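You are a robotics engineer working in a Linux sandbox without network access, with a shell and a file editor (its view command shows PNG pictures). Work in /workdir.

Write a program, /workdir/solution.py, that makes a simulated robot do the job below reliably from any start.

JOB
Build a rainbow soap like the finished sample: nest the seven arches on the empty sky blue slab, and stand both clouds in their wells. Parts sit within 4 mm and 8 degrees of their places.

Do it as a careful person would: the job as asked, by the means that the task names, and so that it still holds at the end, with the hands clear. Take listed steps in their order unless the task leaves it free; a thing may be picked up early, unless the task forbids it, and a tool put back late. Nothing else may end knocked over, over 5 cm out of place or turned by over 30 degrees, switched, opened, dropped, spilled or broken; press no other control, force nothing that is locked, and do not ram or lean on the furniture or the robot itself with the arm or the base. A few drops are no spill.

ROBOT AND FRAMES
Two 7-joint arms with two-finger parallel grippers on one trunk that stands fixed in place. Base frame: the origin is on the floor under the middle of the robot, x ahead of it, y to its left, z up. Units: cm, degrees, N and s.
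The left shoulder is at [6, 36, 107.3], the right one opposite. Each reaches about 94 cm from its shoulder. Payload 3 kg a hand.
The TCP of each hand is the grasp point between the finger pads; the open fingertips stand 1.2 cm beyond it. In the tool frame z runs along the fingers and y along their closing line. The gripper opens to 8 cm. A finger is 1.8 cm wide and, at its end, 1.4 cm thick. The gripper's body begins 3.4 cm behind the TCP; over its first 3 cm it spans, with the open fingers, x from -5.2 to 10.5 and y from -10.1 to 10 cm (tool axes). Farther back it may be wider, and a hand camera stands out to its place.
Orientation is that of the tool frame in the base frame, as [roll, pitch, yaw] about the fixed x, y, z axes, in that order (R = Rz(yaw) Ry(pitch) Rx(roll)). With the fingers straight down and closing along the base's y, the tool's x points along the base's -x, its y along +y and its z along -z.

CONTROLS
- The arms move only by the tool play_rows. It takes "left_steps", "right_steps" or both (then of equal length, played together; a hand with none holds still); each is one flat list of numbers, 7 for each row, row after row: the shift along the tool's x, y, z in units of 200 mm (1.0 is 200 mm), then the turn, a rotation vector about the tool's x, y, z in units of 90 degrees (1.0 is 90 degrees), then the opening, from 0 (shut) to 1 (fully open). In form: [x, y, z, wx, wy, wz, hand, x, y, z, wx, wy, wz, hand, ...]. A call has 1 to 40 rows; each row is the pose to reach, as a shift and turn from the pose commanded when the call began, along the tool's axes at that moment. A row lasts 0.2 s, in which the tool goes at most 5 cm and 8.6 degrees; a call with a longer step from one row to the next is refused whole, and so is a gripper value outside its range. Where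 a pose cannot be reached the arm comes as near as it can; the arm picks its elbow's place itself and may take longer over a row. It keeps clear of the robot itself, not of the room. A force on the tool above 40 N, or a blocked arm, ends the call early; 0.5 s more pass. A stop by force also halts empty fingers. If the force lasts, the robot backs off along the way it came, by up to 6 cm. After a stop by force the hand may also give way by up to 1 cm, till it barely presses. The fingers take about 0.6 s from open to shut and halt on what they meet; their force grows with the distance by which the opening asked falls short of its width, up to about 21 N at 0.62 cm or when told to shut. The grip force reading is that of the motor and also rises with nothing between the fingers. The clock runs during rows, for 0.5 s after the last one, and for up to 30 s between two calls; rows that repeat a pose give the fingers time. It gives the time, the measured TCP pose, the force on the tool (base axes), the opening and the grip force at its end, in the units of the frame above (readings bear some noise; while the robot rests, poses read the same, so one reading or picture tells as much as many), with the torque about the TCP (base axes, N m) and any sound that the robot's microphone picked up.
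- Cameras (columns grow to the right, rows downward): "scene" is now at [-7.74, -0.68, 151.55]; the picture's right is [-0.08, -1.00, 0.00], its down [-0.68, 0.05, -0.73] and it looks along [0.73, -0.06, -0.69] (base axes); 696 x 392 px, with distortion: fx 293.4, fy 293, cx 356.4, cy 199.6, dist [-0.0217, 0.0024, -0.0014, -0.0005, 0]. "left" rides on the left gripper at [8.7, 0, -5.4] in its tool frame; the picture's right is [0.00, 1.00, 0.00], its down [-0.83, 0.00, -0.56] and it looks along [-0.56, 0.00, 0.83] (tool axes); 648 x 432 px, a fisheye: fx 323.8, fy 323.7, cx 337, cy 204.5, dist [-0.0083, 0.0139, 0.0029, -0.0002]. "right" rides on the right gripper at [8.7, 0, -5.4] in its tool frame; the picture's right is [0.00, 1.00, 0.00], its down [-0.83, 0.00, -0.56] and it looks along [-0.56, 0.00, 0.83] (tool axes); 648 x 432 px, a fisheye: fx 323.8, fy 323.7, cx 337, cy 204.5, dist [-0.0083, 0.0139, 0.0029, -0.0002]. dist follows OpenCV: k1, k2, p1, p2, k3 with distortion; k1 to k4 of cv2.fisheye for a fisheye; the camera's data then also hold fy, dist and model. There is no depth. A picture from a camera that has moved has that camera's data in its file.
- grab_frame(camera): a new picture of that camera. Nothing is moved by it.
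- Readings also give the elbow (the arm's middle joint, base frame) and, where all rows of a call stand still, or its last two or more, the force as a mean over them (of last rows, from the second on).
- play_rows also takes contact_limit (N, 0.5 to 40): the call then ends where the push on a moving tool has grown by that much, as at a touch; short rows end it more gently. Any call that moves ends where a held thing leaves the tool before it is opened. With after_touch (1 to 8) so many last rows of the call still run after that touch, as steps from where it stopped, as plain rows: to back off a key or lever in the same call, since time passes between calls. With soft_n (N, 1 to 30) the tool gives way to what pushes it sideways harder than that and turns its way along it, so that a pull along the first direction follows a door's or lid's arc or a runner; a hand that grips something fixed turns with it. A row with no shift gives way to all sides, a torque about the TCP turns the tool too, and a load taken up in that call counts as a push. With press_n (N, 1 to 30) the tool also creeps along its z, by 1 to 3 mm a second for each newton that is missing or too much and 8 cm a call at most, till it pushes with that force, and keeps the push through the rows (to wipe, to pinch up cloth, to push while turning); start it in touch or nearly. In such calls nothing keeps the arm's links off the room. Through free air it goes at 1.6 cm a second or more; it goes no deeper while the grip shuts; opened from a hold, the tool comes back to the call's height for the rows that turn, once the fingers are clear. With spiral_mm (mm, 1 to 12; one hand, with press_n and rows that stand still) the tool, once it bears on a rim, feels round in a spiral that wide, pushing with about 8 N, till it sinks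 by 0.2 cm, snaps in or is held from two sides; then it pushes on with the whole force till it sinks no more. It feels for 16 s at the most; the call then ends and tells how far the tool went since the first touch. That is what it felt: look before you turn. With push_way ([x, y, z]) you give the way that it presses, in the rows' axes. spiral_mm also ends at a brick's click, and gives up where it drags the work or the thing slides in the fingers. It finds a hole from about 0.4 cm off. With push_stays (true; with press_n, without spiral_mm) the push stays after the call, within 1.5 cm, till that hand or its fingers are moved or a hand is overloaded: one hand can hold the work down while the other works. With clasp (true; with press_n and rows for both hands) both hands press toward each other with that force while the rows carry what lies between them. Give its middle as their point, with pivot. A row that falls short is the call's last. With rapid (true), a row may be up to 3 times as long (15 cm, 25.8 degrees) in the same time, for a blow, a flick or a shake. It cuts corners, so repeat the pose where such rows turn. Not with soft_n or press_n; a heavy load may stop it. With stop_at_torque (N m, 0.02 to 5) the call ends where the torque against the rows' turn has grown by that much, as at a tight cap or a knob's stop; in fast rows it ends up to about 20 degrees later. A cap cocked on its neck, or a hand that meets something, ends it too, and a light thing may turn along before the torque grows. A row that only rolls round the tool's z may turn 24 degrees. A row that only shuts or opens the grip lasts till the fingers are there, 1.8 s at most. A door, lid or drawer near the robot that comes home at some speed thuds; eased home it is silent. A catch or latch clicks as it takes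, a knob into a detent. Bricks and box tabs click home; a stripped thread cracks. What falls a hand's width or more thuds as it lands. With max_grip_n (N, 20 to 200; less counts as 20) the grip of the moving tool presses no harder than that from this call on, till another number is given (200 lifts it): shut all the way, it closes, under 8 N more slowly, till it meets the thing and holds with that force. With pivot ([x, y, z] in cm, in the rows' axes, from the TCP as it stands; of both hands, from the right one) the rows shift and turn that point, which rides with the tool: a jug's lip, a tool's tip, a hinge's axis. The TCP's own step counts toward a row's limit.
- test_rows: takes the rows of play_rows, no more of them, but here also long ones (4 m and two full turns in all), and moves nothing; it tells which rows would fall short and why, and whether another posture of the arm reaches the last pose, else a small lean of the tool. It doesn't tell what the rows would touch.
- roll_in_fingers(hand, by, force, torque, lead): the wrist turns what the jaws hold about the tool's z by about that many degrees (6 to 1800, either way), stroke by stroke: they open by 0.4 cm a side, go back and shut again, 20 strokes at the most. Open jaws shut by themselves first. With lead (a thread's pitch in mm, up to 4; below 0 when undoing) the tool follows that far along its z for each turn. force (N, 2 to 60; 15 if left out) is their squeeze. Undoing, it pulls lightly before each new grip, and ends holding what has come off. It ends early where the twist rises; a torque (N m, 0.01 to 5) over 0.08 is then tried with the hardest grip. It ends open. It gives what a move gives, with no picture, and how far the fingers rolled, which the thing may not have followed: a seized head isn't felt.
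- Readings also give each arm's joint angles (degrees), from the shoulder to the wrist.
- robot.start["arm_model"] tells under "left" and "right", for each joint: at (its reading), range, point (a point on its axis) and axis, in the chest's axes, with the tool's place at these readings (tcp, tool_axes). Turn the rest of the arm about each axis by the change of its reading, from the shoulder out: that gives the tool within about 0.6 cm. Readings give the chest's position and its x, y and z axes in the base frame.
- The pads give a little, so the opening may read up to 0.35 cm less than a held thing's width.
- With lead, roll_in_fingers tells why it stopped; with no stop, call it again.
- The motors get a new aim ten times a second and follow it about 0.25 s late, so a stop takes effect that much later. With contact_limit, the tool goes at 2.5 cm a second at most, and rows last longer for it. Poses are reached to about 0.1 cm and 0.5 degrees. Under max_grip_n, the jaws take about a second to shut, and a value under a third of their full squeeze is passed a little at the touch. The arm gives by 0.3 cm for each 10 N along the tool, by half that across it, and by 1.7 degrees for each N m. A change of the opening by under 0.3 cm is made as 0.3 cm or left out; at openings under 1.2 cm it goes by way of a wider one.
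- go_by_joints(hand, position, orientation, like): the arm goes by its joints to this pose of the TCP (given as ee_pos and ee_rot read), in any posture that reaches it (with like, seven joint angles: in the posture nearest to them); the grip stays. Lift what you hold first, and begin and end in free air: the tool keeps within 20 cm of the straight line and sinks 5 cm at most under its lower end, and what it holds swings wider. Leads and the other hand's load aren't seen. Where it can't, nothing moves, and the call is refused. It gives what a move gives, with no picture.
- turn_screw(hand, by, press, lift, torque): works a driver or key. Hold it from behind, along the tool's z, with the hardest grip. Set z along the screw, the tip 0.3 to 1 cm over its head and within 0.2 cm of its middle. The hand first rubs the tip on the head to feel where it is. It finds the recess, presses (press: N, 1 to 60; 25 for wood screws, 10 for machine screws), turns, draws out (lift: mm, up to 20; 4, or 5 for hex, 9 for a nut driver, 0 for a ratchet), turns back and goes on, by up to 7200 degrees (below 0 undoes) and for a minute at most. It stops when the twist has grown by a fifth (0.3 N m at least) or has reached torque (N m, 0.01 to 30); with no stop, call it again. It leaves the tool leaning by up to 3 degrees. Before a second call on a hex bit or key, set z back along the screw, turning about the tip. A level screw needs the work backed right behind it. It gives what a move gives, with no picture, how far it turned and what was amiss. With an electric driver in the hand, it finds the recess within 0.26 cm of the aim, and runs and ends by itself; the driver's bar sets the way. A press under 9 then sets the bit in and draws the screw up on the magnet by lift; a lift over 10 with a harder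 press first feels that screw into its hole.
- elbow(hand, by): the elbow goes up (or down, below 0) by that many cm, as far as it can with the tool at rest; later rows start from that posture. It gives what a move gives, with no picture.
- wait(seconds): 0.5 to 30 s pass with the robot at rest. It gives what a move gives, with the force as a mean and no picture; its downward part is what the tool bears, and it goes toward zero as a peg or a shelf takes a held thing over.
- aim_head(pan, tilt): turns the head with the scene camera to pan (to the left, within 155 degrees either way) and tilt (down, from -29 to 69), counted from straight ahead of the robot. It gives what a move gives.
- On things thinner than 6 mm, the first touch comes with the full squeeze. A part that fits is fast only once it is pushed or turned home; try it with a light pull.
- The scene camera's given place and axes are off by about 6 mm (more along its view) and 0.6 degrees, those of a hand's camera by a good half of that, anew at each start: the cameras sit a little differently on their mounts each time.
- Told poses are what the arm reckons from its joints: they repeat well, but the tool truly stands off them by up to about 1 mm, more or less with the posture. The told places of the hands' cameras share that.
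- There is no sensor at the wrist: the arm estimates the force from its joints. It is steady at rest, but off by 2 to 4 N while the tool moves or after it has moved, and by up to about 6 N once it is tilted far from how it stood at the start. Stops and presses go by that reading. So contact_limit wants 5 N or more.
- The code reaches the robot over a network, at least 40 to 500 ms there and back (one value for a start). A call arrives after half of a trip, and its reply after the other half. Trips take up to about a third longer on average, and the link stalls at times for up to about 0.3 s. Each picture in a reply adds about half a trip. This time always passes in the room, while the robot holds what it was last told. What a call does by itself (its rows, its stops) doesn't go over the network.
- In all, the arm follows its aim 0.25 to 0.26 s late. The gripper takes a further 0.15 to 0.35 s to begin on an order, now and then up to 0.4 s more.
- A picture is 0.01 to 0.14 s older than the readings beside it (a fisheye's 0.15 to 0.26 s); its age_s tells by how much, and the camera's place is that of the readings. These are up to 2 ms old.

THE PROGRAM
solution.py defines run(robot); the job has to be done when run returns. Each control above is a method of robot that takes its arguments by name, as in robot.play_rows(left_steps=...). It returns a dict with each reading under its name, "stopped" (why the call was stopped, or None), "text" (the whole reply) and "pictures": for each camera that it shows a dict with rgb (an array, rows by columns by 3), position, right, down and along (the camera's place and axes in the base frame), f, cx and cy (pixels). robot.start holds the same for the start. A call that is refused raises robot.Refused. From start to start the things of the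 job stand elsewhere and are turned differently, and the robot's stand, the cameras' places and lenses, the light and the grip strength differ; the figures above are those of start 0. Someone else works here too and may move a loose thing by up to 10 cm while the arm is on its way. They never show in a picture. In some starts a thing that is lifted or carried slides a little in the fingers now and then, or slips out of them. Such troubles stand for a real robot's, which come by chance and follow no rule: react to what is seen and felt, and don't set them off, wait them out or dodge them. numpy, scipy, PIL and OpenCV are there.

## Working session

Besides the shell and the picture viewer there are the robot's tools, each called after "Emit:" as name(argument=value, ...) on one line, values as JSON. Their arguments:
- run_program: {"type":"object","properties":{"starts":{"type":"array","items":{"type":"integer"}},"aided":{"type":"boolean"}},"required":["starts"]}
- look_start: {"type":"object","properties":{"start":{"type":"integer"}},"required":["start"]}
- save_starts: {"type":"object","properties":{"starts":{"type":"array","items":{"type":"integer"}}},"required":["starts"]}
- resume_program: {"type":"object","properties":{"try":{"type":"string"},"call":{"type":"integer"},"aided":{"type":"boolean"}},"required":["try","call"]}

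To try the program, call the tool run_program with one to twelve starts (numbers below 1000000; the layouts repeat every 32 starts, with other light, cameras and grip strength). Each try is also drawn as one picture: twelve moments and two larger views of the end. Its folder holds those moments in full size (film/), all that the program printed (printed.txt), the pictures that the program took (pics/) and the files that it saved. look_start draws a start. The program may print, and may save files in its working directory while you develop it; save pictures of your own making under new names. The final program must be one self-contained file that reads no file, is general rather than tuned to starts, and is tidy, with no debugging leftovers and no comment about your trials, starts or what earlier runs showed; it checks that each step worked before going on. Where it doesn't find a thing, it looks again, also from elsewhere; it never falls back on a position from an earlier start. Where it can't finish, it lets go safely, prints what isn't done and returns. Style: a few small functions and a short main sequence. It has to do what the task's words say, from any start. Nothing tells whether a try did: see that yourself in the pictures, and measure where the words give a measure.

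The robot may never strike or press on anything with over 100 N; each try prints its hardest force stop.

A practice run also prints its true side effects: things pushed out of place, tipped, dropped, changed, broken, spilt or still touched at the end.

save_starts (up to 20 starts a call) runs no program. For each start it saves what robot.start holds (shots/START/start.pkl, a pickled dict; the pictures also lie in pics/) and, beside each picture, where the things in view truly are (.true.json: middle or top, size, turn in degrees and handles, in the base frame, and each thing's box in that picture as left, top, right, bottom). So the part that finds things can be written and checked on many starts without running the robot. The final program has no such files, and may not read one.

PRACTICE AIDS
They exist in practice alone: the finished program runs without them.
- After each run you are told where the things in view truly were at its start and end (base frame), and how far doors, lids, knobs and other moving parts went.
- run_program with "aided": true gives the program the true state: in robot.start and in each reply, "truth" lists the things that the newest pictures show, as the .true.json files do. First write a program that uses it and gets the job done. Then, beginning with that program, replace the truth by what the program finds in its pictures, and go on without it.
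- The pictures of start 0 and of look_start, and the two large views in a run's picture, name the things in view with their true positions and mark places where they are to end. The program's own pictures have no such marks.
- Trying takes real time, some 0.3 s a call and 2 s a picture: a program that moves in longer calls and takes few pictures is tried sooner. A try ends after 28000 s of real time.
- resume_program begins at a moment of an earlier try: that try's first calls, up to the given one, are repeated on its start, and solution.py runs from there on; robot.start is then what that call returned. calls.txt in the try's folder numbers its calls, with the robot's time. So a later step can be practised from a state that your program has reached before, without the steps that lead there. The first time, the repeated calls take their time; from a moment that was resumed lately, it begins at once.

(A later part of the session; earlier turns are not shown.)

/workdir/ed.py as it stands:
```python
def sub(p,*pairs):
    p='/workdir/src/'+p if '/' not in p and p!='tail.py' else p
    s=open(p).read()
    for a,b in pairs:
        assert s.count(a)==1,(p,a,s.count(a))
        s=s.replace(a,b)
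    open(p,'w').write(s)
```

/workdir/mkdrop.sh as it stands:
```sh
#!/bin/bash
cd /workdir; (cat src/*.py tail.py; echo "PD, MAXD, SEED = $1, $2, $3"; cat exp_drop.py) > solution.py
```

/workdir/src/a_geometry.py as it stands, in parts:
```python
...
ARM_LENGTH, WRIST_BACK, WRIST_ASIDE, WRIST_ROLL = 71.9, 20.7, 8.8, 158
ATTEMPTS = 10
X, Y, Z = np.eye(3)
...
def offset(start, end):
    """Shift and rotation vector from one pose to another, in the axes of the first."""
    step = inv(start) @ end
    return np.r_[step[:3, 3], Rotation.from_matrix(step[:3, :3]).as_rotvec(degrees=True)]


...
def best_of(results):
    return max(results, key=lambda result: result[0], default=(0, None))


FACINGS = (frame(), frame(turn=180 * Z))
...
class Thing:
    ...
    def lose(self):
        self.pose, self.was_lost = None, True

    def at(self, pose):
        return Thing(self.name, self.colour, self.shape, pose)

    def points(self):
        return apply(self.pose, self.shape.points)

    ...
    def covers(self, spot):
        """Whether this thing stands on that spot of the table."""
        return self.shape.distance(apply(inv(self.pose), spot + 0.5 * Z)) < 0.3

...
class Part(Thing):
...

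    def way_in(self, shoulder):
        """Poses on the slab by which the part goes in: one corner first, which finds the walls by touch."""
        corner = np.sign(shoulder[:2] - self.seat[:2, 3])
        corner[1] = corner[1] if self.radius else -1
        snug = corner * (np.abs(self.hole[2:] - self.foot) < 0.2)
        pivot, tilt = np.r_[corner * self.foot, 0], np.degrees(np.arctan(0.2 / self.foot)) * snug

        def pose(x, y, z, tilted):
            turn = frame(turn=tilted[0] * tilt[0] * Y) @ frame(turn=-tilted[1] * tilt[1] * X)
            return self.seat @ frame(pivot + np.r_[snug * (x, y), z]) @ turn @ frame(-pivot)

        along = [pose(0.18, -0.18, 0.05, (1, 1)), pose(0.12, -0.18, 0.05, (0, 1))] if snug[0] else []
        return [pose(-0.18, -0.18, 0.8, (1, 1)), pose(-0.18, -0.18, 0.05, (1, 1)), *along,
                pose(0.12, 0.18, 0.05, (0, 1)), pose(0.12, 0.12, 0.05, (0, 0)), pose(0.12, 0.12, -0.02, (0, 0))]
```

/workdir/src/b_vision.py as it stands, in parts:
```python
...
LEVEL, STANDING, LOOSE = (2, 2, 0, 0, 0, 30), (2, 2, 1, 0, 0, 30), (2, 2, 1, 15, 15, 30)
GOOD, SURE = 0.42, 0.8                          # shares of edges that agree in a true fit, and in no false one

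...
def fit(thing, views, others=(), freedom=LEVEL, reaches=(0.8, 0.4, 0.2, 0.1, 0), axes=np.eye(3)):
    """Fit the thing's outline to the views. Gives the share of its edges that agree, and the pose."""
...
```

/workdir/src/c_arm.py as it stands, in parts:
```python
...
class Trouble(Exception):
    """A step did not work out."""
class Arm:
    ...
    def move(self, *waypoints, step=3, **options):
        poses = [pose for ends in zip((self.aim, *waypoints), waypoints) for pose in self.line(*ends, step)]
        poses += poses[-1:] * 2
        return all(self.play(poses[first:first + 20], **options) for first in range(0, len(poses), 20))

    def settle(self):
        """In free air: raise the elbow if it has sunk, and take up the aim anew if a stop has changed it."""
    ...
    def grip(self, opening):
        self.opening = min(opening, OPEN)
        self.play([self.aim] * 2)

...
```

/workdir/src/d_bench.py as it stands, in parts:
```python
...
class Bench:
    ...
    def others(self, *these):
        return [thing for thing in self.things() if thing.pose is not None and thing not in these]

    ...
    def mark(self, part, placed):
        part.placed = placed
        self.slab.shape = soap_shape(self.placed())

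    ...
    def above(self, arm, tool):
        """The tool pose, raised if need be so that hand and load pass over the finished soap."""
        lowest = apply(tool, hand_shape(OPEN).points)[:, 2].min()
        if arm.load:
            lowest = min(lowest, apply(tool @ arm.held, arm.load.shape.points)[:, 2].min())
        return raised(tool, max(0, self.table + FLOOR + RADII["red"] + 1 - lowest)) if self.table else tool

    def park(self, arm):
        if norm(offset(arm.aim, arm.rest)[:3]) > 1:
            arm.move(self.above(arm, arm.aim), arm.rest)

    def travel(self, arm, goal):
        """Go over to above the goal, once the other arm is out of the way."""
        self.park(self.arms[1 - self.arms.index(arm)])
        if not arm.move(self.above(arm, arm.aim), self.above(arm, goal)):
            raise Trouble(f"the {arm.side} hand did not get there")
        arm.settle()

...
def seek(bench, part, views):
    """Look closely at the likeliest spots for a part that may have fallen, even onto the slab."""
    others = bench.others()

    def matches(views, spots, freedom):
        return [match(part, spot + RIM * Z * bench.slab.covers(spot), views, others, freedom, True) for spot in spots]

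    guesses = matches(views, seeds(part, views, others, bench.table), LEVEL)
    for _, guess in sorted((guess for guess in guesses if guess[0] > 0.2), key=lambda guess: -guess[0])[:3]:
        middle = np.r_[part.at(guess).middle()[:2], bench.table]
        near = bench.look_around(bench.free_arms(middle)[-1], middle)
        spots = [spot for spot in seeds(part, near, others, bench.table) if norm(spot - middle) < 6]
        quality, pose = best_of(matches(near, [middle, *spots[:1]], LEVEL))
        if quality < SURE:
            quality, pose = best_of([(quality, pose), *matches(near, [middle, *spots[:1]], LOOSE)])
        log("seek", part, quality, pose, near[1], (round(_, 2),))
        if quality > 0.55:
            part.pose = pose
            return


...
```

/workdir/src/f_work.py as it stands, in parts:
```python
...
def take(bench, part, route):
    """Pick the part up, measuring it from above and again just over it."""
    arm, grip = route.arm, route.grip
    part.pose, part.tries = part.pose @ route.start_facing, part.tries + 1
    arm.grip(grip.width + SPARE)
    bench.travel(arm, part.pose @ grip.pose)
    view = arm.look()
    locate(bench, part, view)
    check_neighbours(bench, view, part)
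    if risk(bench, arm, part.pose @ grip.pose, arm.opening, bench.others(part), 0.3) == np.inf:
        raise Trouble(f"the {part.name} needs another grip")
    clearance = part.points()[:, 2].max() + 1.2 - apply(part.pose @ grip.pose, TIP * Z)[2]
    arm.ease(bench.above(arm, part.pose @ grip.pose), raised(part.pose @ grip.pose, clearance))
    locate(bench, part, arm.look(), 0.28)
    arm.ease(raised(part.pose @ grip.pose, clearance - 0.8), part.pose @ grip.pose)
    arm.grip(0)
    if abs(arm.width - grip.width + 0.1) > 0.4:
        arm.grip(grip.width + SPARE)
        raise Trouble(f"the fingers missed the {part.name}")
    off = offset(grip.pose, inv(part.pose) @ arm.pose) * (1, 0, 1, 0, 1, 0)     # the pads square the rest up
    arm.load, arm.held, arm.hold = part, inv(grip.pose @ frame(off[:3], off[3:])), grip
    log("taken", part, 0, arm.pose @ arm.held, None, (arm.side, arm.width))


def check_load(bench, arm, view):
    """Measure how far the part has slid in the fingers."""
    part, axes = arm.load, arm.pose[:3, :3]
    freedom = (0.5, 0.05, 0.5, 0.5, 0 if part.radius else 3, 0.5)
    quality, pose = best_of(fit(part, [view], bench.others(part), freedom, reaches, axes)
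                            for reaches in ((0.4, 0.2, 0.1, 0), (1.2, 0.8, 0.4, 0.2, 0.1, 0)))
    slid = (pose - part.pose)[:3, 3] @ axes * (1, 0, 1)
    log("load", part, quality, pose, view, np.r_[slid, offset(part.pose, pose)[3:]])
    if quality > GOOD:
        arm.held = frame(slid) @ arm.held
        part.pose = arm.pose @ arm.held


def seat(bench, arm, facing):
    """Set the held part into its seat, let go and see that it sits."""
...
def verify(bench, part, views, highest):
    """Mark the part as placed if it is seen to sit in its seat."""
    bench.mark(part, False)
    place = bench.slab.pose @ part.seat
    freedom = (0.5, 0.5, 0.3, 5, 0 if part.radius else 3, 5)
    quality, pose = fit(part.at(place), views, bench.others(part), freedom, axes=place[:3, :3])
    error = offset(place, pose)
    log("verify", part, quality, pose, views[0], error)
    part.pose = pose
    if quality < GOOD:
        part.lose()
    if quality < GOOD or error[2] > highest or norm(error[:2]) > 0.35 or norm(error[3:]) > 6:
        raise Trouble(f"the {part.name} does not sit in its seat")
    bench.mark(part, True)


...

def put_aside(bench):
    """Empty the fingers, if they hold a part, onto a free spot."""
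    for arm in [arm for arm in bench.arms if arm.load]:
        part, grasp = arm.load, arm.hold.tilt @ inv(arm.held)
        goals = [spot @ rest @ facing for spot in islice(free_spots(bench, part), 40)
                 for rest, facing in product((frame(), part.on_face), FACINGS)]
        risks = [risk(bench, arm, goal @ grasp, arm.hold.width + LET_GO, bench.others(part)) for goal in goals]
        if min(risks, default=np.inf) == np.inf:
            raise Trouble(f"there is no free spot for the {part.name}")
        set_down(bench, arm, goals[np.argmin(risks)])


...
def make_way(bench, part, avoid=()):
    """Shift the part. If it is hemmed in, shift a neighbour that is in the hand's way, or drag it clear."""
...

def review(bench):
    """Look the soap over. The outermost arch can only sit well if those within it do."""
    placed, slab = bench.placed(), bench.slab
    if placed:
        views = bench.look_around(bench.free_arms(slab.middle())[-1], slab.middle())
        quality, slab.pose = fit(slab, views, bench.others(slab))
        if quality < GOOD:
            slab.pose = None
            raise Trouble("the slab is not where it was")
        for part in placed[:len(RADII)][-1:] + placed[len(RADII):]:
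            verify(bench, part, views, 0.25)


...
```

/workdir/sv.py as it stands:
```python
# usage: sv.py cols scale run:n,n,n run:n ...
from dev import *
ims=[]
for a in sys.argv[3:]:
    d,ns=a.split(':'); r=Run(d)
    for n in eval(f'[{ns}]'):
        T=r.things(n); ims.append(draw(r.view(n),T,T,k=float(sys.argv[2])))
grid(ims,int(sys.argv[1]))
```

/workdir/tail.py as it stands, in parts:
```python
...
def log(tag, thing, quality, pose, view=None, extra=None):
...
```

Emit:
run_program(starts=[16,17,18], aided=true)

```text
start 16: the program ran to its end; ended at 312 s after 168 calls; force stops 0; side effects: none; picture: runs/023_start16/film.png
truly, at the start (base frame, cm): sky blue soap slab middle [74.6, -3.0, 77.1], turned -87.0 degrees; purple soap arch middle [72.4, -17.2, 76.7], turned 110.0 degrees; blue soap arch middle [66.9, 6.2, 77.0], turned -98.0 degrees; teal soap arch middle [75.4, -22.8, 77.4], turned 3.0 degrees; green soap arch middle [60.1, 7.1, 77.7], turned -90.0 degrees; yellow soap arch middle [58.9, -23.1, 78.0], turned -158.0 degrees; orange soap arch middle [58.4, -7.1, 78.4], turned -76.0 degrees; red soap arch middle [59.9, 20.8, 78.7], turned -81.0 degrees; soap cloud middle [65.3, -1.5, 77.3], turned -93.0 degrees; soap cloud middle [64.3, -8.9, 77.3], turned -83.0 degrees; sample sign middle [67.0, 19.8, 77.1], turned -97.0 degrees; finished rainbow soap middle [74.2, 14.5, 79.4], turned -90.0 degrees; soap base cube middle [83.9, -16.0, 77.8], turned 5.0 degrees; soap base cube middle [85.0, -11.1, 77.8], turned -28.0 degrees; soap base cube middle [87.9, -15.3, 77.8], turned 33.0 degrees
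truly, at the end (base frame, cm): sky blue soap slab middle [74.5, -3.0, 77.1], turned -87.0 degrees; blue soap arch middle [75.6, -2.9, 78.4], turned -87.0 degrees; teal soap arch middle [75.4, -22.8, 77.4], turned 3.0 degrees; green soap arch middle [60.1, 7.1, 77.7], turned -90.0 degrees; yellow soap arch middle [58.9, -23.1, 78.0], turned -158.0 degrees; orange soap arch middle [58.4, -7.1, 78.4], turned -76.0 degrees; red soap arch middle [59.9, 20.8, 78.7], turned -81.0 degrees; soap cloud middle [65.3, -1.5, 77.3], turned -93.0 degrees; soap cloud middle [64.3, -8.9, 77.3], turned -83.0 degrees; sample sign middle [67.0, 19.8, 77.1], turned -97.0 degrees
105 Trouble: DROP blue arch at [75.76 -2.85 83.77].
159 Trouble: the purple arch does not sit in its seat.
179 Trouble: the purple arch was not found.
197 Trouble: the purple arch was not found.
215 Trouble: the purple arch was not found.
233 Trouble: the purple arch was not found.
251 Trouble: the purple arch was not found.
268 Trouble: the purple arch was not found.
286 Trouble: the purple arch was not found.
304 Trouble: the purple arch was not found.
312 Not done: the purple arch is not in its place.
312 Not done: the blue arch is not in its place.
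312 Not done: the teal arch is not in its place.
312 Not done: the green arch is not in its place.
312 Not done: the yellow arch is not in its place.
312 Not done: the orange arch is not in its place.
312 Not done: the red arch is not in its place.
312 Not done: the cloud is not in its place.
312 Not done: the cloud is not in its place.
312 cpu 51 elbow 114.41 [11, -32, -15, 145, -8, 66, 1, 3, -31, -8, 145, -5, 65, -2]

start 17: the program ran to its end; ended at 703 s after 350 calls; force stops 0; side effects: none; picture: runs/023_start17/film.png
truly, at the start (base frame, cm): sky blue soap slab middle [69.1, -7.3, 77.1], turned -93.0 degrees; purple soap arch middle [50.7, -17.7, 76.7], turned 118.0 degrees; blue soap arch middle [60.2, 1.2, 77.0], turned -78.0 degrees; teal soap arch middle [70.6, -26.0, 77.4], turned 147.0 degrees; green soap arch middle [51.6, 4.6, 77.7], turned -91.0 degrees; yellow soap arch middle [58.8, -28.4, 78.0], turned -156.0 degrees; orange soap arch middle [52.8, -8.1, 78.4], turned -92.0 degrees; red soap arch middle [61.4, 26.4, 78.7], turned 41.0 degrees; soap cloud middle [62.2, -4.9, 77.3], turned -97.0 degrees; soap cloud middle [57.9, -16.4, 77.3], turned -75.0 degrees; sample sign middle [59.0, 11.3, 77.1], turned -92.0 degrees; soap base cube middle [78.9, -21.0, 77.8], turned 5.0 degrees; finished rainbow soap middle [70.3, 11.8, 79.4], turned -87.0 degrees; soap base cube middle [80.0, -16.1, 77.8], turned -28.0 degrees; soap base cube middle [82.9, -20.3, 77.8], turned 33.0 degrees; soap cube tub middle [84.5, -18.0, 78.2], turned 3.0 degrees
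truly, at the end (base frame, cm): sky blue soap slab middle [67.7, -7.2, 77.1], turned -90.0 degrees; blue soap arch middle [69.0, -7.1, 78.4], turned -90.0 degrees; teal soap arch middle [69.0, -7.0, 78.8], turned -90.0 degrees; green soap arch middle [68.9, -7.0, 79.1], turned -90.0 degrees; yellow soap arch middle [69.0, -6.9, 79.4], turned -90.0 degrees; orange soap arch middle [69.0, -6.9, 79.8], turned -90.0 degrees; red soap arch middle [68.2, -6.8, 80.5], turned 91.0 degrees; soap cloud middle [62.2, -4.9, 77.3], turned -97.0 degrees; soap cloud middle [57.9, -16.4, 77.3], turned -75.0 degrees
64 Trouble: the orange arch has been moved.
96 Trouble: DROP purple arch at [70.26 -7.33 83.80].
175 Trouble: the blue arch needs another grip.
198 Trouble: the purple arch does not sit in its seat.
320 Trouble: DROP teal arch at [70.31 -20.10 83.80].
361 Trouble: DROP teal arch at [70.48 -21.37 83.82].
493 Trouble: DROP orange arch at [75.75 1.56 83.76].
564    TEXT left hand out of reach, approached as far as the arm can: row 13 (row 13: joint 1 at its end (1 is at the shoulder); short by 0.4 cm and 1.0 d
564 Trouble: the left hand did not get there.
627    TEXT left hand out of reach, approached as far as the arm can: row 15 (row 15: joint 1 at its end (1 is at the shoulder); short by 3.0 cm and 3.0 d
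627 Trouble: the left hand did not get there.
691    TEXT left hand out of reach, approached as far as the arm can: row 16 (row 16: joint 1 at its end (1 is at the shoulder); short by 2.9 cm and 3.0 d
691 Trouble: the left hand did not get there.
694    STOP stopped in row 13 (left hand): the force on the tool changed by as much as  [-0.10 -0.70 -1.00]
703 Not done: the red arch is not in its place.
703 Not done: the cloud is not in its place.
703 Not done: the cloud is not in its place.
703 cpu 56 elbow 105.11 [78, -79, -57, 139, -57, 102, 44, -3, -31, -2, 146, -1, 65, -5]

start 18: the program ran to its end; ended at 565 s after 255 calls; force stops 0; side effects: none; picture: runs/023_start18/film.png
truly, at the start (base frame, cm): sky blue soap slab middle [74.9, -15.8, 77.1], turned -93.0 degrees; purple soap arch middle [64.9, -15.5, 76.7], turned 86.0 degrees; blue soap arch middle [63.2, -8.5, 77.0], turned -69.0 degrees; teal soap arch middle [66.2, -24.1, 77.4], turned -74.0 degrees; green soap arch middle [58.7, 1.9, 77.7], turned 63.0 degrees; yellow soap arch middle [59.1, -29.4, 78.0], turned -75.0 degrees; orange soap arch middle [59.0, -18.0, 78.4], turned -91.0 degrees; red soap arch middle [62.6, 18.5, 78.7], turned 141.0 degrees; soap cloud middle [54.0, -21.2, 77.3], turned -97.0 degrees; soap cloud middle [71.7, -33.8, 77.3], turned -168.0 degrees; finished rainbow soap middle [74.2, 4.5, 79.4], turned -90.0 degrees; sample sign middle [65.9, 6.8, 77.1], turned -95.0 degrees; pouring jug middle [92.5, 22.0, 83.2], turned -155.0 degrees; spoon middle [90.5, 8.0, 76.9], turned 12.0 degrees; soap base cube middle [83.9, -26.0, 77.8], turned 5.0 degrees
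truly, at the end (base frame, cm): sky blue soap slab middle [74.6, -15.8, 77.1], turned -92.0 degrees; blue soap arch middle [75.8, -16.0, 78.4], turned -92.0 degrees; teal soap arch middle [75.3, -16.0, 79.0], turned -91.0 degrees; green soap arch middle [58.7, 1.9, 77.7], turned 63.0 degrees; yellow soap arch middle [59.1, -29.4, 78.0], turned -75.0 degrees; orange soap arch middle [59.0, -18.0, 78.4], turned -91.0 degrees; red soap arch middle [62.6, 18.5, 78.7], turned 141.0 degrees; soap cloud middle [54.0, -21.2, 77.3], turned -97.0 degrees; soap cloud middle [71.7, -33.8, 77.3], turned -168.0 degrees
108 Trouble: DROP purple arch at [67.44 -12.31 83.78].
236 Trouble: DROP teal arch at [66.18 -24.08 83.82].
275 Trouble: DROP teal arch at [75.68 -15.88 83.80].
330 Trouble: the blue arch does not sit in its seat.
354 Trouble: the purple arch does not sit in its seat.
391 Trouble: the purple arch was not found.
432 Trouble: the purple arch was not found.
474 Trouble: the purple arch was not found.
514 Trouble: the purple arch was not found.
555 Trouble: the purple arch was not found.
564 Not done: the purple arch is not in its place.
564 Not done: the blue arch is not in its place.
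564 Not done: the teal arch is not in its place.
564 Not done: the green arch is not in its place.
564 Not done: the yellow arch is not in its place.
564 Not done: the orange arch is not in its place.
564 Not done: the red arch is not in its place.
564 Not done: the cloud is not in its place.
564 Not done: the cloud is not in its place.
564 cpu 86 elbow 109.4 [0, -31, -6, 145, -3, 65, -4, -22, -32, 15, 145, 8, 66, -14]
```

```bash
cd /workdir && f(){ grep -v "settle\| share \| load \| locate \| taken \| seated " runs/$1/log.txt | awk -v a=$2 -v b=$3 '$1>=a && $1<=b' | cut -c1-165; echo; }; f 023_start16 100 160; f 023_start17 60 260; f 023_start17 490 566;  f 023_start18 270 356; grep "share orange\|locate blue" runs/023_start17/log.txt | head -5
```

```text
  105 ## Trouble: DROP blue arch at [75.76 -2.85 83.77].
  113 search blue arch q0.45 [75.75 -2.57 76.07] -167.9 err [0.15 0.33 -1.30] -80.9 tilt 0 []
  118 search blue arch q0.33 [76.02 -2.54 76.07] -1.4 err [0.42 0.36 -1.30] 85.6 tilt 0 []
  125 search blue arch q0.33 [76.02 -2.54 76.07] -1.4 err [0.42 0.36 -1.30] 85.6 tilt 0 []
  141 seek blue arch q0.97 [75.69 -2.89 77.37] 92.8 err [0.08 0.07 -0.00] -0.2 tilt 0 (np.float64(0.85),) v22
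  159 verify purple arch q0.00 [75.69 -3.00 77.19] -87.9 err [-0.08 -0.10 -0.22] -0.9 tilt 0 [0.13 -0.04 -0.27 5.85 -0.04 -1.03] v24
  159 ## Trouble: the purple arch does not sit in its seat.

   64 ## Trouble: the orange arch has been moved.
   73 search orange arch q0.89 [55.99 -3.93 76.03] 86.1 err [-0.01 0.07 -0.02] -0.9 tilt 0 [0.11, 0.16]
   73 routes purple arch q6.00 [(1.8, 'right', 0), (1.89, 'left', 0)]
   96 ## Trouble: DROP purple arch at [70.26 -7.33 83.80].
  104 search purple arch q0.00 [70.87 -7.55 76.03] 120.0 err [0.37 -0.15 -1.57] 32.0 tilt 7 []
  108 search purple arch q0.00 [70.60 -7.60 76.03] 0.0 err [0.10 -0.20 -1.57] -88.0 tilt 7 []
  115 search purple arch q0.00 [70.60 -7.60 76.03] 0.0 err [0.10 -0.20 -1.57] -88.0 tilt 7 []
  130 seek purple arch q0.81 [70.56 -7.43 77.62] 90.2 err [0.07 0.03 0.01] 2.2 tilt 7 (np.float64(0.76),) v20
  130 routes purple arch q6.00 [(1.02, 'right', 0), (1.18, 'left', 0)]
  169 verify purple arch q0.94 [70.20 -7.45 77.35] -92.9 err [0.00 -0.05 -0.05] 0.1 tilt 0 [0.09 -0.00 -0.08 0.19 -0.01 -0.19] v26
  169 routes blue arch q0.00 []
  169 shift blue arch q0.00 [77.00 2.00 76.03] 45.0 err [16.80 0.80 0.06] -57.0 tilt 0 (3.65, 'left', 40)
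  175 ## Trouble: the blue arch needs another grip.
  198 verify purple arch q0.65 [70.03 -7.44 77.59] -89.4 err [-0.04 -0.03 0.18] 3.6 tilt 0 [0.13 -0.16 0.17 -10.44 -0.27 3.29] v30
  198 ## Trouble: the purple arch does not sit in its seat.
  206 routes purple arch q1.00 [(2.16, 'right', 0)]
  238 verify purple arch q0.96 [69.98 -7.33 77.34] -91.6 err [-0.01 -0.03 -0.06] -0.6 tilt 0 [0.01 0.03 -0.08 -0.54 0.00 -0.61] v39
  238 routes blue arch q0.00 []
  238 shift orange arch q0.00 [79.00 6.00 76.03] 90.0 err [23.00 10.00 -0.02] 3.0 tilt 0 (0.35, 'left', 0)

  493 ## Trouble: DROP orange arch at [75.75 1.56 83.76].
  500 search orange arch q0.84 [75.77 1.11 76.03] 74.2 err [-0.03 0.01 -0.02] -0.8 tilt 0 [0.16, 0.17]
  515 verify yellow arch q0.94 [69.15 -7.14 77.39] -90.1 err [-0.04 0.06 0.01] -0.1 tilt 0 [-0.05 0.02 -0.03 -0.32 0.00 -0.07] v85
  515 routes orange arch q11.00 [(1.28, 'left', 0), (1.33, 'right', 8)]
  542 verify orange arch q0.93 [68.98 -7.12 77.36] -89.7 err [-0.01 0.08 -0.09] 0.3 tilt 0 [-0.07 0.04 -0.07 -0.17 0.00 -0.08] v92
  542 routes red arch q16.00 [(1.11, 'left', 0), (1.27, 'left', 8)]
  564 ##    TEXT left hand out of reach, approached as far as the arm can: row 13 (row 13: joint 1 at its end (1 is at the shoulder); short by 0.4 cm and 1.0 degrees
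  564 ## Trouble: the left hand did not get there.

  275 ## Trouble: DROP teal arch at [75.68 -15.88 83.80].
  282 search teal arch q0.43 [75.21 -16.93 76.01] -0.9 err [-0.09 -0.93 -1.63] -89.9 tilt 8 []
  288 search teal arch q0.00 [75.98 -13.23 76.01] 99.0 err [0.68 2.77 -1.63] 10.0 tilt 8 []
  294 search teal arch q0.00 [75.98 -13.23 76.01] 99.0 err [0.68 2.77 -1.63] 10.0 tilt 8 []
  311 seek teal arch q0.86 [75.15 -15.98 77.55] 90.6 err [0.04 0.40 -0.16] 1.6 tilt 8 (np.float64(0.53),) v44
  330 verify blue arch q0.53 [75.57 -16.29 77.38] -95.1 err [-0.38 -0.28 -0.00] -3.1 tilt 0 [0.45 -0.17 -0.02 8.27 0.01 -2.79] v46
  330 ## Trouble: the blue arch does not sit in its seat.
  354 verify purple arch q0.00 [75.73 -15.85 77.40] -92.3 err [-0.07 0.05 0.00] -0.3 tilt 0 [0.00 0.00 0.00 0.00 0.00 -0.00] v51
  354 ## Trouble: the purple arch does not sit in its seat.

   64 share orange arch q0.00 (0.41,) v8
  175 locate blue arch q0.51 [60.20 1.14 76.03] -77.7 err [-0.00 -0.06 0.06] 0.3 tilt 0 v27
  281 locate blue arch q0.83 [60.24 1.10 76.03] 102.0 err [0.04 -0.10 0.06] -0.0 tilt 0 v43
  284 locate blue arch q0.91 [60.26 1.15 76.03] 101.9 err [0.06 -0.05 0.06] -0.1 tilt 0 v44
```

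```bash
cd /workdir && python3 - <<'EOF'
from ed import sub
sub('a_geometry.py',("ATTEMPTS = 10","ATTEMPTS = 20"))
sub('b_vision.py',
("GOOD, SURE =","FINE, COARSE = (0.4, 0.2, 0.1, 0), (1.2, 0.8, 0.4, 0.2, 0.1, 0)     # how far each round of a fit looks for edges\nGOOD, SURE ="))
sub('d_bench.py',
("""            arm.move(self.above(arm, arm.aim), arm.rest)
""","""            arm.move(self.above(arm, arm.aim), arm.rest)
            arm.settle()
"""),
("""            raise Trouble(f"the {arm.side} hand did not get there")
""","""            self.park(arm)
            raise Trouble(f"the {arm.side} hand did not get there")
"""),
("""        quality, pose = best_of(matches(near, [middle, *spots[:1]], LEVEL))
        if quality < SURE:
""","""        quality, pose = best_of(matches(near, [middle, *spots[:1]], LEVEL))
        if quality < SURE or bench.slab.covers(middle):
"""))
sub('f_work.py',
("part.pose @ grip.pose, arm.opening, bench.others(part), 0.3)","part.pose @ grip.pose, arm.opening - 0.2, bench.others(part), 0.3)"),
("""    quality, pose = best_of(fit(part, [view], bench.others(part), freedom, reaches, axes)
                            for reaches in ((0.4, 0.2, 0.1, 0), (1.2, 0.8, 0.4, 0.2, 0.1, 0)))
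""","""    quality, pose = best_of(fit(part, [view], bench.others(part), freedom, reaches, axes) for reaches in (FINE, COARSE))
"""),
("""    quality, pose = fit(part.at(place), views, bench.others(part), freedom, axes=place[:3, :3])
    error = offset(place, pose)
    log("verify", part, quality, pose, views[0], error)
    part.pose = pose
    if quality < GOOD:
        part.lose()
    if quality < GOOD or error[2] > highest or norm(error[:2]) > 0.35 or norm(error[3:]) > 6:
        raise Trouble(f"the {part.name} does not sit in its seat")
    bench.mark(part, True)
""","""    quality, part.pose = best_of(fit(part.at(place), views, bench.others(part), freedom, reaches, place[:3, :3])
                                 for reaches in (FINE[1:], FINE, COARSE[1:]))
    log("verify", part, quality, part.pose, views[0], offset(place, part.pose))
    if quality < GOOD:
        part.lose()
    if quality < GOOD or not part.sits(bench.slab, highest):
        raise Trouble(f"the {part.name} does not sit in its seat")
    bench.mark(part, True)
"""),
('''def review(bench):''','''def clear_slab(bench):
    """Take off the slab whatever has fallen on it, unless it is the next part and fell into its seat."""
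    waiting = [part for part in bench.parts if not part.placed]
    for part in waiting[::-1]:
        if part.pose is None and part.was_lost:
            raise Trouble(f"the {part.name} was not found")
        if part is waiting[0] and part.pose is not None and part.sits(bench.slab, 0.1):
            bench.mark(part, True)
        elif part.pose is not None and bench.slab.covers(part.points() * (1, 1, 0) + bench.table * Z).any():
            make_way(bench, part, [bench.slab])


def review(bench):'''),
("""    put_aside(bench)
    review(bench)
""","""    put_aside(bench)
    clear_slab(bench)
    review(bench)
"""))
sub('a_geometry.py',('''    def way_in(''','''    def sits(self, slab, highest):
        """Whether the part stands in its seat, either way round, and no higher than that."""
        errors = [offset(slab.pose @ self.seat @ facing, self.pose) for facing in FACINGS]
        return any(error[2] < highest and norm(error[:2]) < 0.35 and norm(error[3:]) < 6 for error in errors)

    def way_in('''))
EOF
./mkdrop.sh 0.35 4 1
```

```text
(no output)
```

Emit:
run_program(starts=[16,17,18], aided=true)

```text
start 16: the program ran to its end; ended at 504 s after 248 calls; force stops 0; side effects: none; picture: runs/024_start16/film.png
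truly, at the start (base frame, cm): sky blue soap slab middle [74.6, -3.0, 77.1], turned -87.0 degrees; purple soap arch middle [72.4, -17.2, 76.7], turned 110.0 degrees; blue soap arch middle [66.9, 6.2, 77.0], turned -98.0 degrees; teal soap arch middle [75.4, -22.8, 77.4], turned 3.0 degrees; green soap arch middle [60.1, 7.1, 77.7], turned -90.0 degrees; yellow soap arch middle [58.9, -23.1, 78.0], turned -158.0 degrees; orange soap arch middle [58.4, -7.1, 78.4], turned -76.0 degrees; red soap arch middle [59.9, 20.8, 78.7], turned -81.0 degrees; soap cloud middle [65.3, -1.5, 77.3], turned -93.0 degrees; soap cloud middle [64.3, -8.9, 77.3], turned -83.0 degrees; sample sign middle [67.0, 19.8, 77.1], turned -97.0 degrees; finished rainbow soap middle [74.2, 14.5, 79.4], turned -90.0 degrees; soap base cube middle [83.9, -16.0, 77.8], turned 5.0 degrees; soap base cube middle [85.0, -11.1, 77.8], turned -28.0 degrees; soap base cube middle [87.9, -15.3, 77.8], turned 33.0 degrees
truly, at the end (base frame, cm): sky blue soap slab middle [73.4, -3.1, 77.1], turned -86.0 degrees; purple soap arch middle [74.7, -3.0, 78.1], turned 94.0 degrees; blue soap arch middle [74.7, -3.0, 78.4], turned -86.0 degrees; teal soap arch middle [74.7, -3.0, 78.8], turned 94.0 degrees; green soap arch middle [74.7, -3.0, 79.1], turned -86.0 degrees; yellow soap arch middle [74.7, -3.0, 79.4], turned -86.0 degrees; orange soap arch middle [74.7, -3.0, 79.8], turned -86.0 degrees; red soap arch middle [74.6, -3.1, 80.1], turned -86.0 degrees; soap cloud middle [71.6, -6.9, 78.7], turned -86.0 degrees; soap cloud middle [71.1, 0.4, 78.7], turned -86.0 degrees; sample sign middle [67.0, 19.8, 77.1], turned -97.0 degrees
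108 Trouble: DROP blue arch at [75.60 -2.87 83.75].
235 Trouble: DROP yellow arch at [60.75 -20.79 83.79].
379    STOP stopped in row 4 (left hand): the held thing left the tool; the commanded p [1.90 0.50 -0.10]
379 Trouble: the cloud slipped out of the fingers.
504 cpu 56 elbow 113.51 [-3, -31, -2, 146, -1, 65, -5, -9, -31, 3, 146, 2, 65, -7]

start 17: the program ran to its end; ended at 532 s after 283 calls; force stops 1, the hardest at 40 N; side effects: none; picture: runs/024_start17/film.png
truly, at the start (base frame, cm): sky blue soap slab middle [69.1, -7.3, 77.1], turned -93.0 degrees; purple soap arch middle [50.7, -17.7, 76.7], turned 118.0 degrees; blue soap arch middle [60.2, 1.2, 77.0], turned -78.0 degrees; teal soap arch middle [70.6, -26.0, 77.4], turned 147.0 degrees; green soap arch middle [51.6, 4.6, 77.7], turned -91.0 degrees; yellow soap arch middle [58.8, -28.4, 78.0], turned -156.0 degrees; orange soap arch middle [52.8, -8.1, 78.4], turned -92.0 degrees; red soap arch middle [61.4, 26.4, 78.7], turned 41.0 degrees; soap cloud middle [62.2, -4.9, 77.3], turned -97.0 degrees; soap cloud middle [57.9, -16.4, 77.3], turned -75.0 degrees; sample sign middle [59.0, 11.3, 77.1], turned -92.0 degrees; soap base cube middle [78.9, -21.0, 77.8], turned 5.0 degrees; finished rainbow soap middle [70.3, 11.8, 79.4], turned -87.0 degrees; soap base cube middle [80.0, -16.1, 77.8], turned -28.0 degrees; soap base cube middle [82.9, -20.3, 77.8], turned 33.0 degrees; soap cube tub middle [84.5, -18.0, 78.2], turned 3.0 degrees
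truly, at the end (base frame, cm): sky blue soap slab middle [69.0, -7.3, 77.1], turned -91.0 degrees; purple soap arch middle [52.8, -8.1, 81.3], turned 90.0 degrees; blue soap arch middle [60.2, 1.2, 77.0], turned -78.0 degrees; teal soap arch middle [70.6, -26.0, 77.4], turned 147.0 degrees; green soap arch middle [51.6, 4.6, 77.7], turned -91.0 degrees; yellow soap arch middle [58.8, -28.4, 78.0], turned -156.0 degrees; orange soap arch middle [52.6, -8.1, 78.4], turned -91.0 degrees; red soap arch middle [61.4, 26.4, 78.7], turned 41.0 degrees; soap cloud middle [62.2, -4.9, 77.3], turned -97.0 degrees; soap cloud middle [57.9, -16.4, 77.3], turned -75.0 degrees
79 Trouble: DROP purple arch at [70.33 -7.31 83.73].
137    STOP stopped in row 12 (right hand): the force on the tool passed its limit at 4 [0.40 -2.10 2.00]
152 Trouble: the purple arch is not where it was.
171 Trouble: the purple arch was not found.
192 Trouble: the purple arch was not found.
212 Trouble: the purple arch was not found.
233 Trouble: the purple arch was not found.
253 Trouble: the purple arch was not found.
273 Trouble: the purple arch was not found.
294 Trouble: the purple arch was not found.
314 Trouble: the purple arch was not found.
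334 Trouble: the purple arch was not found.
354 Trouble: the purple arch was not found.
374 Trouble: the purple arch was not found.
395 Trouble: the purple arch was not found.
415 Trouble: the purple arch was not found.
436 Trouble: the purple arch was not found.
457 Trouble: the purple arch was not found.
478 Trouble: the purple arch was not found.
499 Trouble: the purple arch was not found.
521 Trouble: the purple arch was not found.
532 Not done: the purple arch is not in its place.
532 Not done: the blue arch is not in its place.
532 Not done: the teal arch is not in its place.
532 Not done: the green arch is not in its place.
532 Not done: the yellow arch is not in its place.
532 Not done: the orange arch is not in its place.
532 Not done: the red arch is not in its place.
532 Not done: the cloud is not in its place.
532 Not done: the cloud is not in its place.
532 cpu 143 elbow 119.1 [28, -36, -30, 145, -19, 68, 11, -28, -32, 20, 145, 11, 66, -16]

start 18: the program ran to its end; ended at 755 s after 358 calls; force stops 0; side effects: none; picture: runs/024_start18/film.png
truly, at the start (base frame, cm): sky blue soap slab middle [74.9, -15.8, 77.1], turned -93.0 degrees; purple soap arch middle [64.9, -15.5, 76.7], turned 86.0 degrees; blue soap arch middle [63.2, -8.5, 77.0], turned -69.0 degrees; teal soap arch middle [66.2, -24.1, 77.4], turned -74.0 degrees; green soap arch middle [58.7, 1.9, 77.7], turned 63.0 degrees; yellow soap arch middle [59.1, -29.4, 78.0], turned -75.0 degrees; orange soap arch middle [59.0, -18.0, 78.4], turned -91.0 degrees; red soap arch middle [62.6, 18.5, 78.7], turned 141.0 degrees; soap cloud middle [54.0, -21.2, 77.3], turned -97.0 degrees; soap cloud middle [71.7, -33.8, 77.3], turned -168.0 degrees; finished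 rainbow soap middle [74.2, 4.5, 79.4], turned -90.0 degrees; sample sign middle [65.9, 6.8, 77.1], turned -95.0 degrees; pouring jug middle [92.5, 22.0, 83.2], turned -155.0 degrees; spoon middle [90.5, 8.0, 76.9], turned 12.0 degrees; soap base cube middle [83.9, -26.0, 77.8], turned 5.0 degrees
truly, at the end (base frame, cm): sky blue soap slab middle [72.9, -16.4, 77.1], turned -83.0 degrees; blue soap arch middle [74.1, -16.3, 78.4], turned -83.0 degrees; teal soap arch middle [74.2, -16.3, 78.8], turned 97.0 degrees; green soap arch middle [74.1, -16.3, 79.1], turned 97.0 degrees; yellow soap arch middle [74.2, -16.3, 79.4], turned -83.0 degrees; orange soap arch middle [74.2, -16.3, 79.8], turned -83.0 degrees; red soap arch middle [74.2, -16.3, 80.1], turned 97.0 degrees; soap cloud middle [70.4, -12.9, 78.7], turned 97.0 degrees; soap cloud middle [71.2, -20.3, 78.7], turned 97.0 degrees
110 Trouble: DROP purple arch at [67.46 -12.32 83.74].
232 Trouble: the teal arch is not where it was.
270 Trouble: DROP teal arch at [69.31 -27.62 83.75].
310 Trouble: DROP teal arch at [75.81 -15.80 83.73].
382 Trouble: DROP green arch at [75.75 -15.86 83.78].
438 Trouble: the teal arch does not sit in its seat.
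755 cpu 63 elbow 106.99 [18, -33, -21, 145, -12, 66, 5, -4, -30, -2, 145, -1, 65, -5]
```

```bash
cd /workdir && head -42 runs/024_start17/log.txt | cut -c1-170 | grep -v settle; grep -B3 -A3 "teal arch does not" runs/024_start18/log.txt | cut -c1-170
```

```text
    5 search sample q0.69 [70.37 11.71 75.87] -86.3 err [0.07 -0.09 -0.15] 0.7 tilt 0 [0.0, 0.43]
    5 search slab q0.73 [68.87 -7.17 75.93] 87.2 err [-0.23 0.13 -0.07] 0.2 tilt 0 [0.1, 0.14]
    5 search cloud q0.98 [57.59 -16.35 75.93] 105.6 err [-0.31 0.05 -0.04] 0.6 tilt 0 [0.76, 0.9]
    5 search cloud q0.90 [61.88 -4.87 75.93] 83.7 err [-0.32 0.03 -0.04] 0.7 tilt 0 [0.61, 0.76]
    5 search red arch q0.91 [61.25 26.40 75.93] 41.6 err [-0.15 -0.00 -0.09] 0.6 tilt 0 []
    5 search orange arch q0.99 [52.52 -8.08 75.93] 88.1 err [-0.28 0.02 -0.12] 0.1 tilt 0 [0.07, 0.15]
    5 search yellow arch q0.85 [58.62 -28.50 75.93] 24.2 err [-0.18 -0.10 -0.05] 0.2 tilt 0 [0.09, 0.1]
    5 search green arch q0.96 [51.44 4.64 75.93] 87.0 err [-0.16 0.04 -0.08] -2.0 tilt 0 []
    5 search teal arch q0.95 [70.32 -25.95 75.93] 146.7 err [-0.28 0.05 -0.11] -0.3 tilt 0 []
    5 search blue arch q0.83 [60.17 1.16 75.93] 100.6 err [-0.03 -0.04 -0.04] -1.4 tilt 0 [0.34]
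    5 search purple arch q0.98 [50.59 -17.76 75.93] 115.6 err [-0.11 -0.06 -0.07] -2.4 tilt 0 []
   42 inspect slab q0.99 [69.13 -7.28 76.00] -93.1 err [0.03 0.02 0.00] -0.1 tilt 0 left v3
   61 inspect slab q0.91 [69.14 -7.27 76.01] -93.0 err [0.04 0.03 0.01] 0.0 tilt 0 right v6
   61 routes purple arch q6.00 [(1.8, 'right', 0), (1.89, 'left', 0)]
   67 locate purple arch q1.00 [50.76 -17.74 76.01] 118.0 err [0.06 -0.04 0.01] 0.0 tilt 0 v8
   71 locate purple arch q0.98 [50.75 -17.69 76.01] 117.8 err [0.05 0.01 0.01] -0.2 tilt 0 v9
   75 taken purple arch q0.00 [50.77 -17.68 76.01] 117.9 err [0.07 0.02 0.01] -0.1 tilt 0 ('right', 3.37)
   79 ## Trouble: DROP purple arch at [70.33 -7.31 83.73].
   86 search purple arch q0.00 [70.60 -7.60 76.01] 0.0 err [0.30 -0.30 -1.39] -87.0 tilt 0 []
   91 search purple arch q0.00 [70.60 -7.60 76.01] 0.0 err [0.30 -0.30 -1.39] -87.0 tilt 0 []
   98 search purple arch q0.00 [70.60 -7.60 76.01] 0.0 err [0.30 -0.30 -1.39] -87.0 tilt 0 []
  114 seek purple arch q0.78 [70.20 -7.37 77.47] 89.3 err [0.02 -0.11 0.06] 2.3 tilt 0 (np.float64(0.96),) v17
  114 shift purple arch q0.00 [53.00 -8.00 76.01] 90.0 err [-17.30 -0.70 -1.39] 3.0 tilt 0 (1.59, 'right', 0)
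  123 locate purple arch q0.79 [70.16 -7.39 77.47] 92.4 err [-0.02 -0.12 0.06] 5.4 tilt 0 v19
  126 locate purple arch q0.76 [70.14 -7.36 77.47] 92.2 err [-0.04 -0.09 0.06] 5.2 tilt 0 v20
  131 taken purple arch q0.00 [70.15 -7.36 77.47] 92.1 err [-0.02 -0.09 0.05] 5.1 tilt 0 ('right', 3.4)
  134 load purple arch q0.71 [53.03 -7.79 83.83] 90.5 err [0.03 0.11 -0.07] 1.5 tilt 6 [-0.17 -0.00 -0.03 -0.62 0.00 0.59] v21
  137 ##    STOP stopped in row 12 (right hand): the force on the tool passed its limit at 4 [0.40 -2.10 2.00]
  140 routes purple arch q6.00 [(1.0, 'right', 0), (1.08, 'left', 0)]
  152 locate purple arch q0.00 [53.00 -8.00 76.01] -90.0 err [0.20 0.10 -4.59] 0.0 tilt 1 v22
  152 ## Trouble: the purple arch is not where it was.
  160 share orange arch q0.63 (1.69,) v23
  160 search purple arch q0.25 [51.40 -11.63 76.01] 124.9 err [-1.40 -3.53 -4.59] 34.9 tilt 1 [0.0]
  165 share orange arch q0.63 (1.69,) v23
  165 search purple arch q0.25 [51.40 -11.63 76.01] 124.9 err [-1.40 -3.53 -4.59] 34.9 tilt 1 [0.0]
  171 share orange arch q0.68 (3.11,) v23
  171 search purple arch q0.08 [51.71 -6.46 76.01] 93.9 err [-1.09 1.64 -4.59] 3.9 tilt 1 [0.08]
  171 ## Trouble: the purple arch was not found.
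  180 share orange arch q0.61 (1.68,) v29
  180 search purple arch q0.15 [51.28 -11.46 76.01] 141.4 err [-1.52 -3.36 -4.59] 51.4 tilt 1 [0.0]
  185 share orange arch q0.61 (1.68,) v29
  414 taken green arch q0.00 [75.42 -16.69 76.00] 95.8 err [-0.28 -0.89 -1.41] 7.8 tilt 0 ('right', 3.4)
  418 load green arch q0.99 [60.09 -8.02 85.10] 0.5 err [0.09 -0.02 -0.01] 0.5 tilt 0 [-1.07 -0.00 -1.38 -0.05 0.00 0.18] v64
  438 verify teal arch q0.67 [75.08 -15.69 77.55] -83.1 err [0.05 0.03 -0.11] -0.1 tilt 7 [0.01 -0.23 0.16 -7.36 -0.04 1.00] v65
  438 ## Trouble: the teal arch does not sit in its seat.
  446 shift teal arch q0.00 [65.00 -16.00 76.00] 90.0 err [-10.20 -0.30 -1.64] -7.0 tilt 7 (1.93, 'right', 15)
  456 locate teal arch q0.66 [75.06 -15.69 77.55] -82.8 err [0.03 0.03 -0.11] 0.2 tilt 7 v70
  460 locate teal arch q0.71 [75.01 -15.71 77.55] -83.1 err [-0.02 0.01 -0.11] -0.1 tilt 7 v71
```

```bash
cd /workdir && awk '$1>=310 && $1<=418' runs/024_start18/log.txt | cut -c1-170 | grep -v settle; python3 sv.py 3 0.66 024_start18:59,60,61,62,63,64
```

```text
  310 ## Trouble: DROP teal arch at [75.81 -15.80 83.73].
  318 search teal arch q0.53 [76.26 -15.70 76.00] 91.8 err [0.46 0.10 -1.44] 3.8 tilt 0 []
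  323 search teal arch q0.52 [76.21 -15.83 76.00] 86.6 err [0.41 -0.03 -1.44] -1.4 tilt 0 []
  330 search teal arch q0.52 [76.21 -15.83 76.00] 86.6 err [0.41 -0.03 -1.44] -1.4 tilt 0 []
  346 seek teal arch q0.87 [75.76 -15.81 77.33] 87.3 err [-0.06 -0.01 -0.11] -0.7 tilt 0 (np.float64(0.55),) v51
  365 verify teal arch q0.88 [75.77 -15.84 77.32] -92.3 err [-0.03 -0.04 -0.12] -0.3 tilt 0 [0.00 0.01 -0.07 0.24 0.00 -0.23] v53
  365 routes green arch q10.00 [(1.06, 'right', 0), (1.24, 'right', 8)]
  370 locate green arch q1.00 [58.75 1.90 76.00] 63.4 err [0.05 0.00 -0.01] 0.4 tilt 0 v56
  373 locate green arch q1.00 [58.74 1.94 76.00] 63.3 err [0.04 0.04 -0.01] 0.3 tilt 0 v57
  378 taken green arch q0.00 [58.76 1.93 76.00] 63.3 err [0.06 0.03 -0.01] 0.3 tilt 0 ('right', 3.37)
  382 ## Trouble: DROP green arch at [75.75 -15.86 83.78].
  389 search green arch q0.72 [76.08 -14.93 76.00] 100.2 err [0.38 0.87 -1.41] 12.2 tilt 0 []
  394 search green arch q0.91 [76.17 -15.73 76.00] 86.8 err [0.47 0.07 -1.41] -1.2 tilt 0 []
  394 shift green arch q0.00 [59.00 -8.00 76.00] 0.0 err [-16.70 7.80 -1.41] -88.0 tilt 0 (1.37, 'right', 0)
  405 locate green arch q0.59 [75.58 -17.13 76.00] 92.3 err [-0.12 -1.33 -1.41] 4.3 tilt 0 v62
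  409 locate green arch q0.80 [75.42 -16.69 76.00] 95.8 err [-0.28 -0.89 -1.41] 7.8 tilt 0 v63
  414 taken green arch q0.00 [75.42 -16.69 76.00] 95.8 err [-0.28 -0.89 -1.41] 7.8 tilt 0 ('right', 3.4)
  418 load green arch q0.99 [60.09 -8.02 85.10] 0.5 err [0.09 -0.02 -0.01] 0.5 tilt 0 [-1.07 -0.00 -1.38 -0.05 0.00 0.18] v64
```

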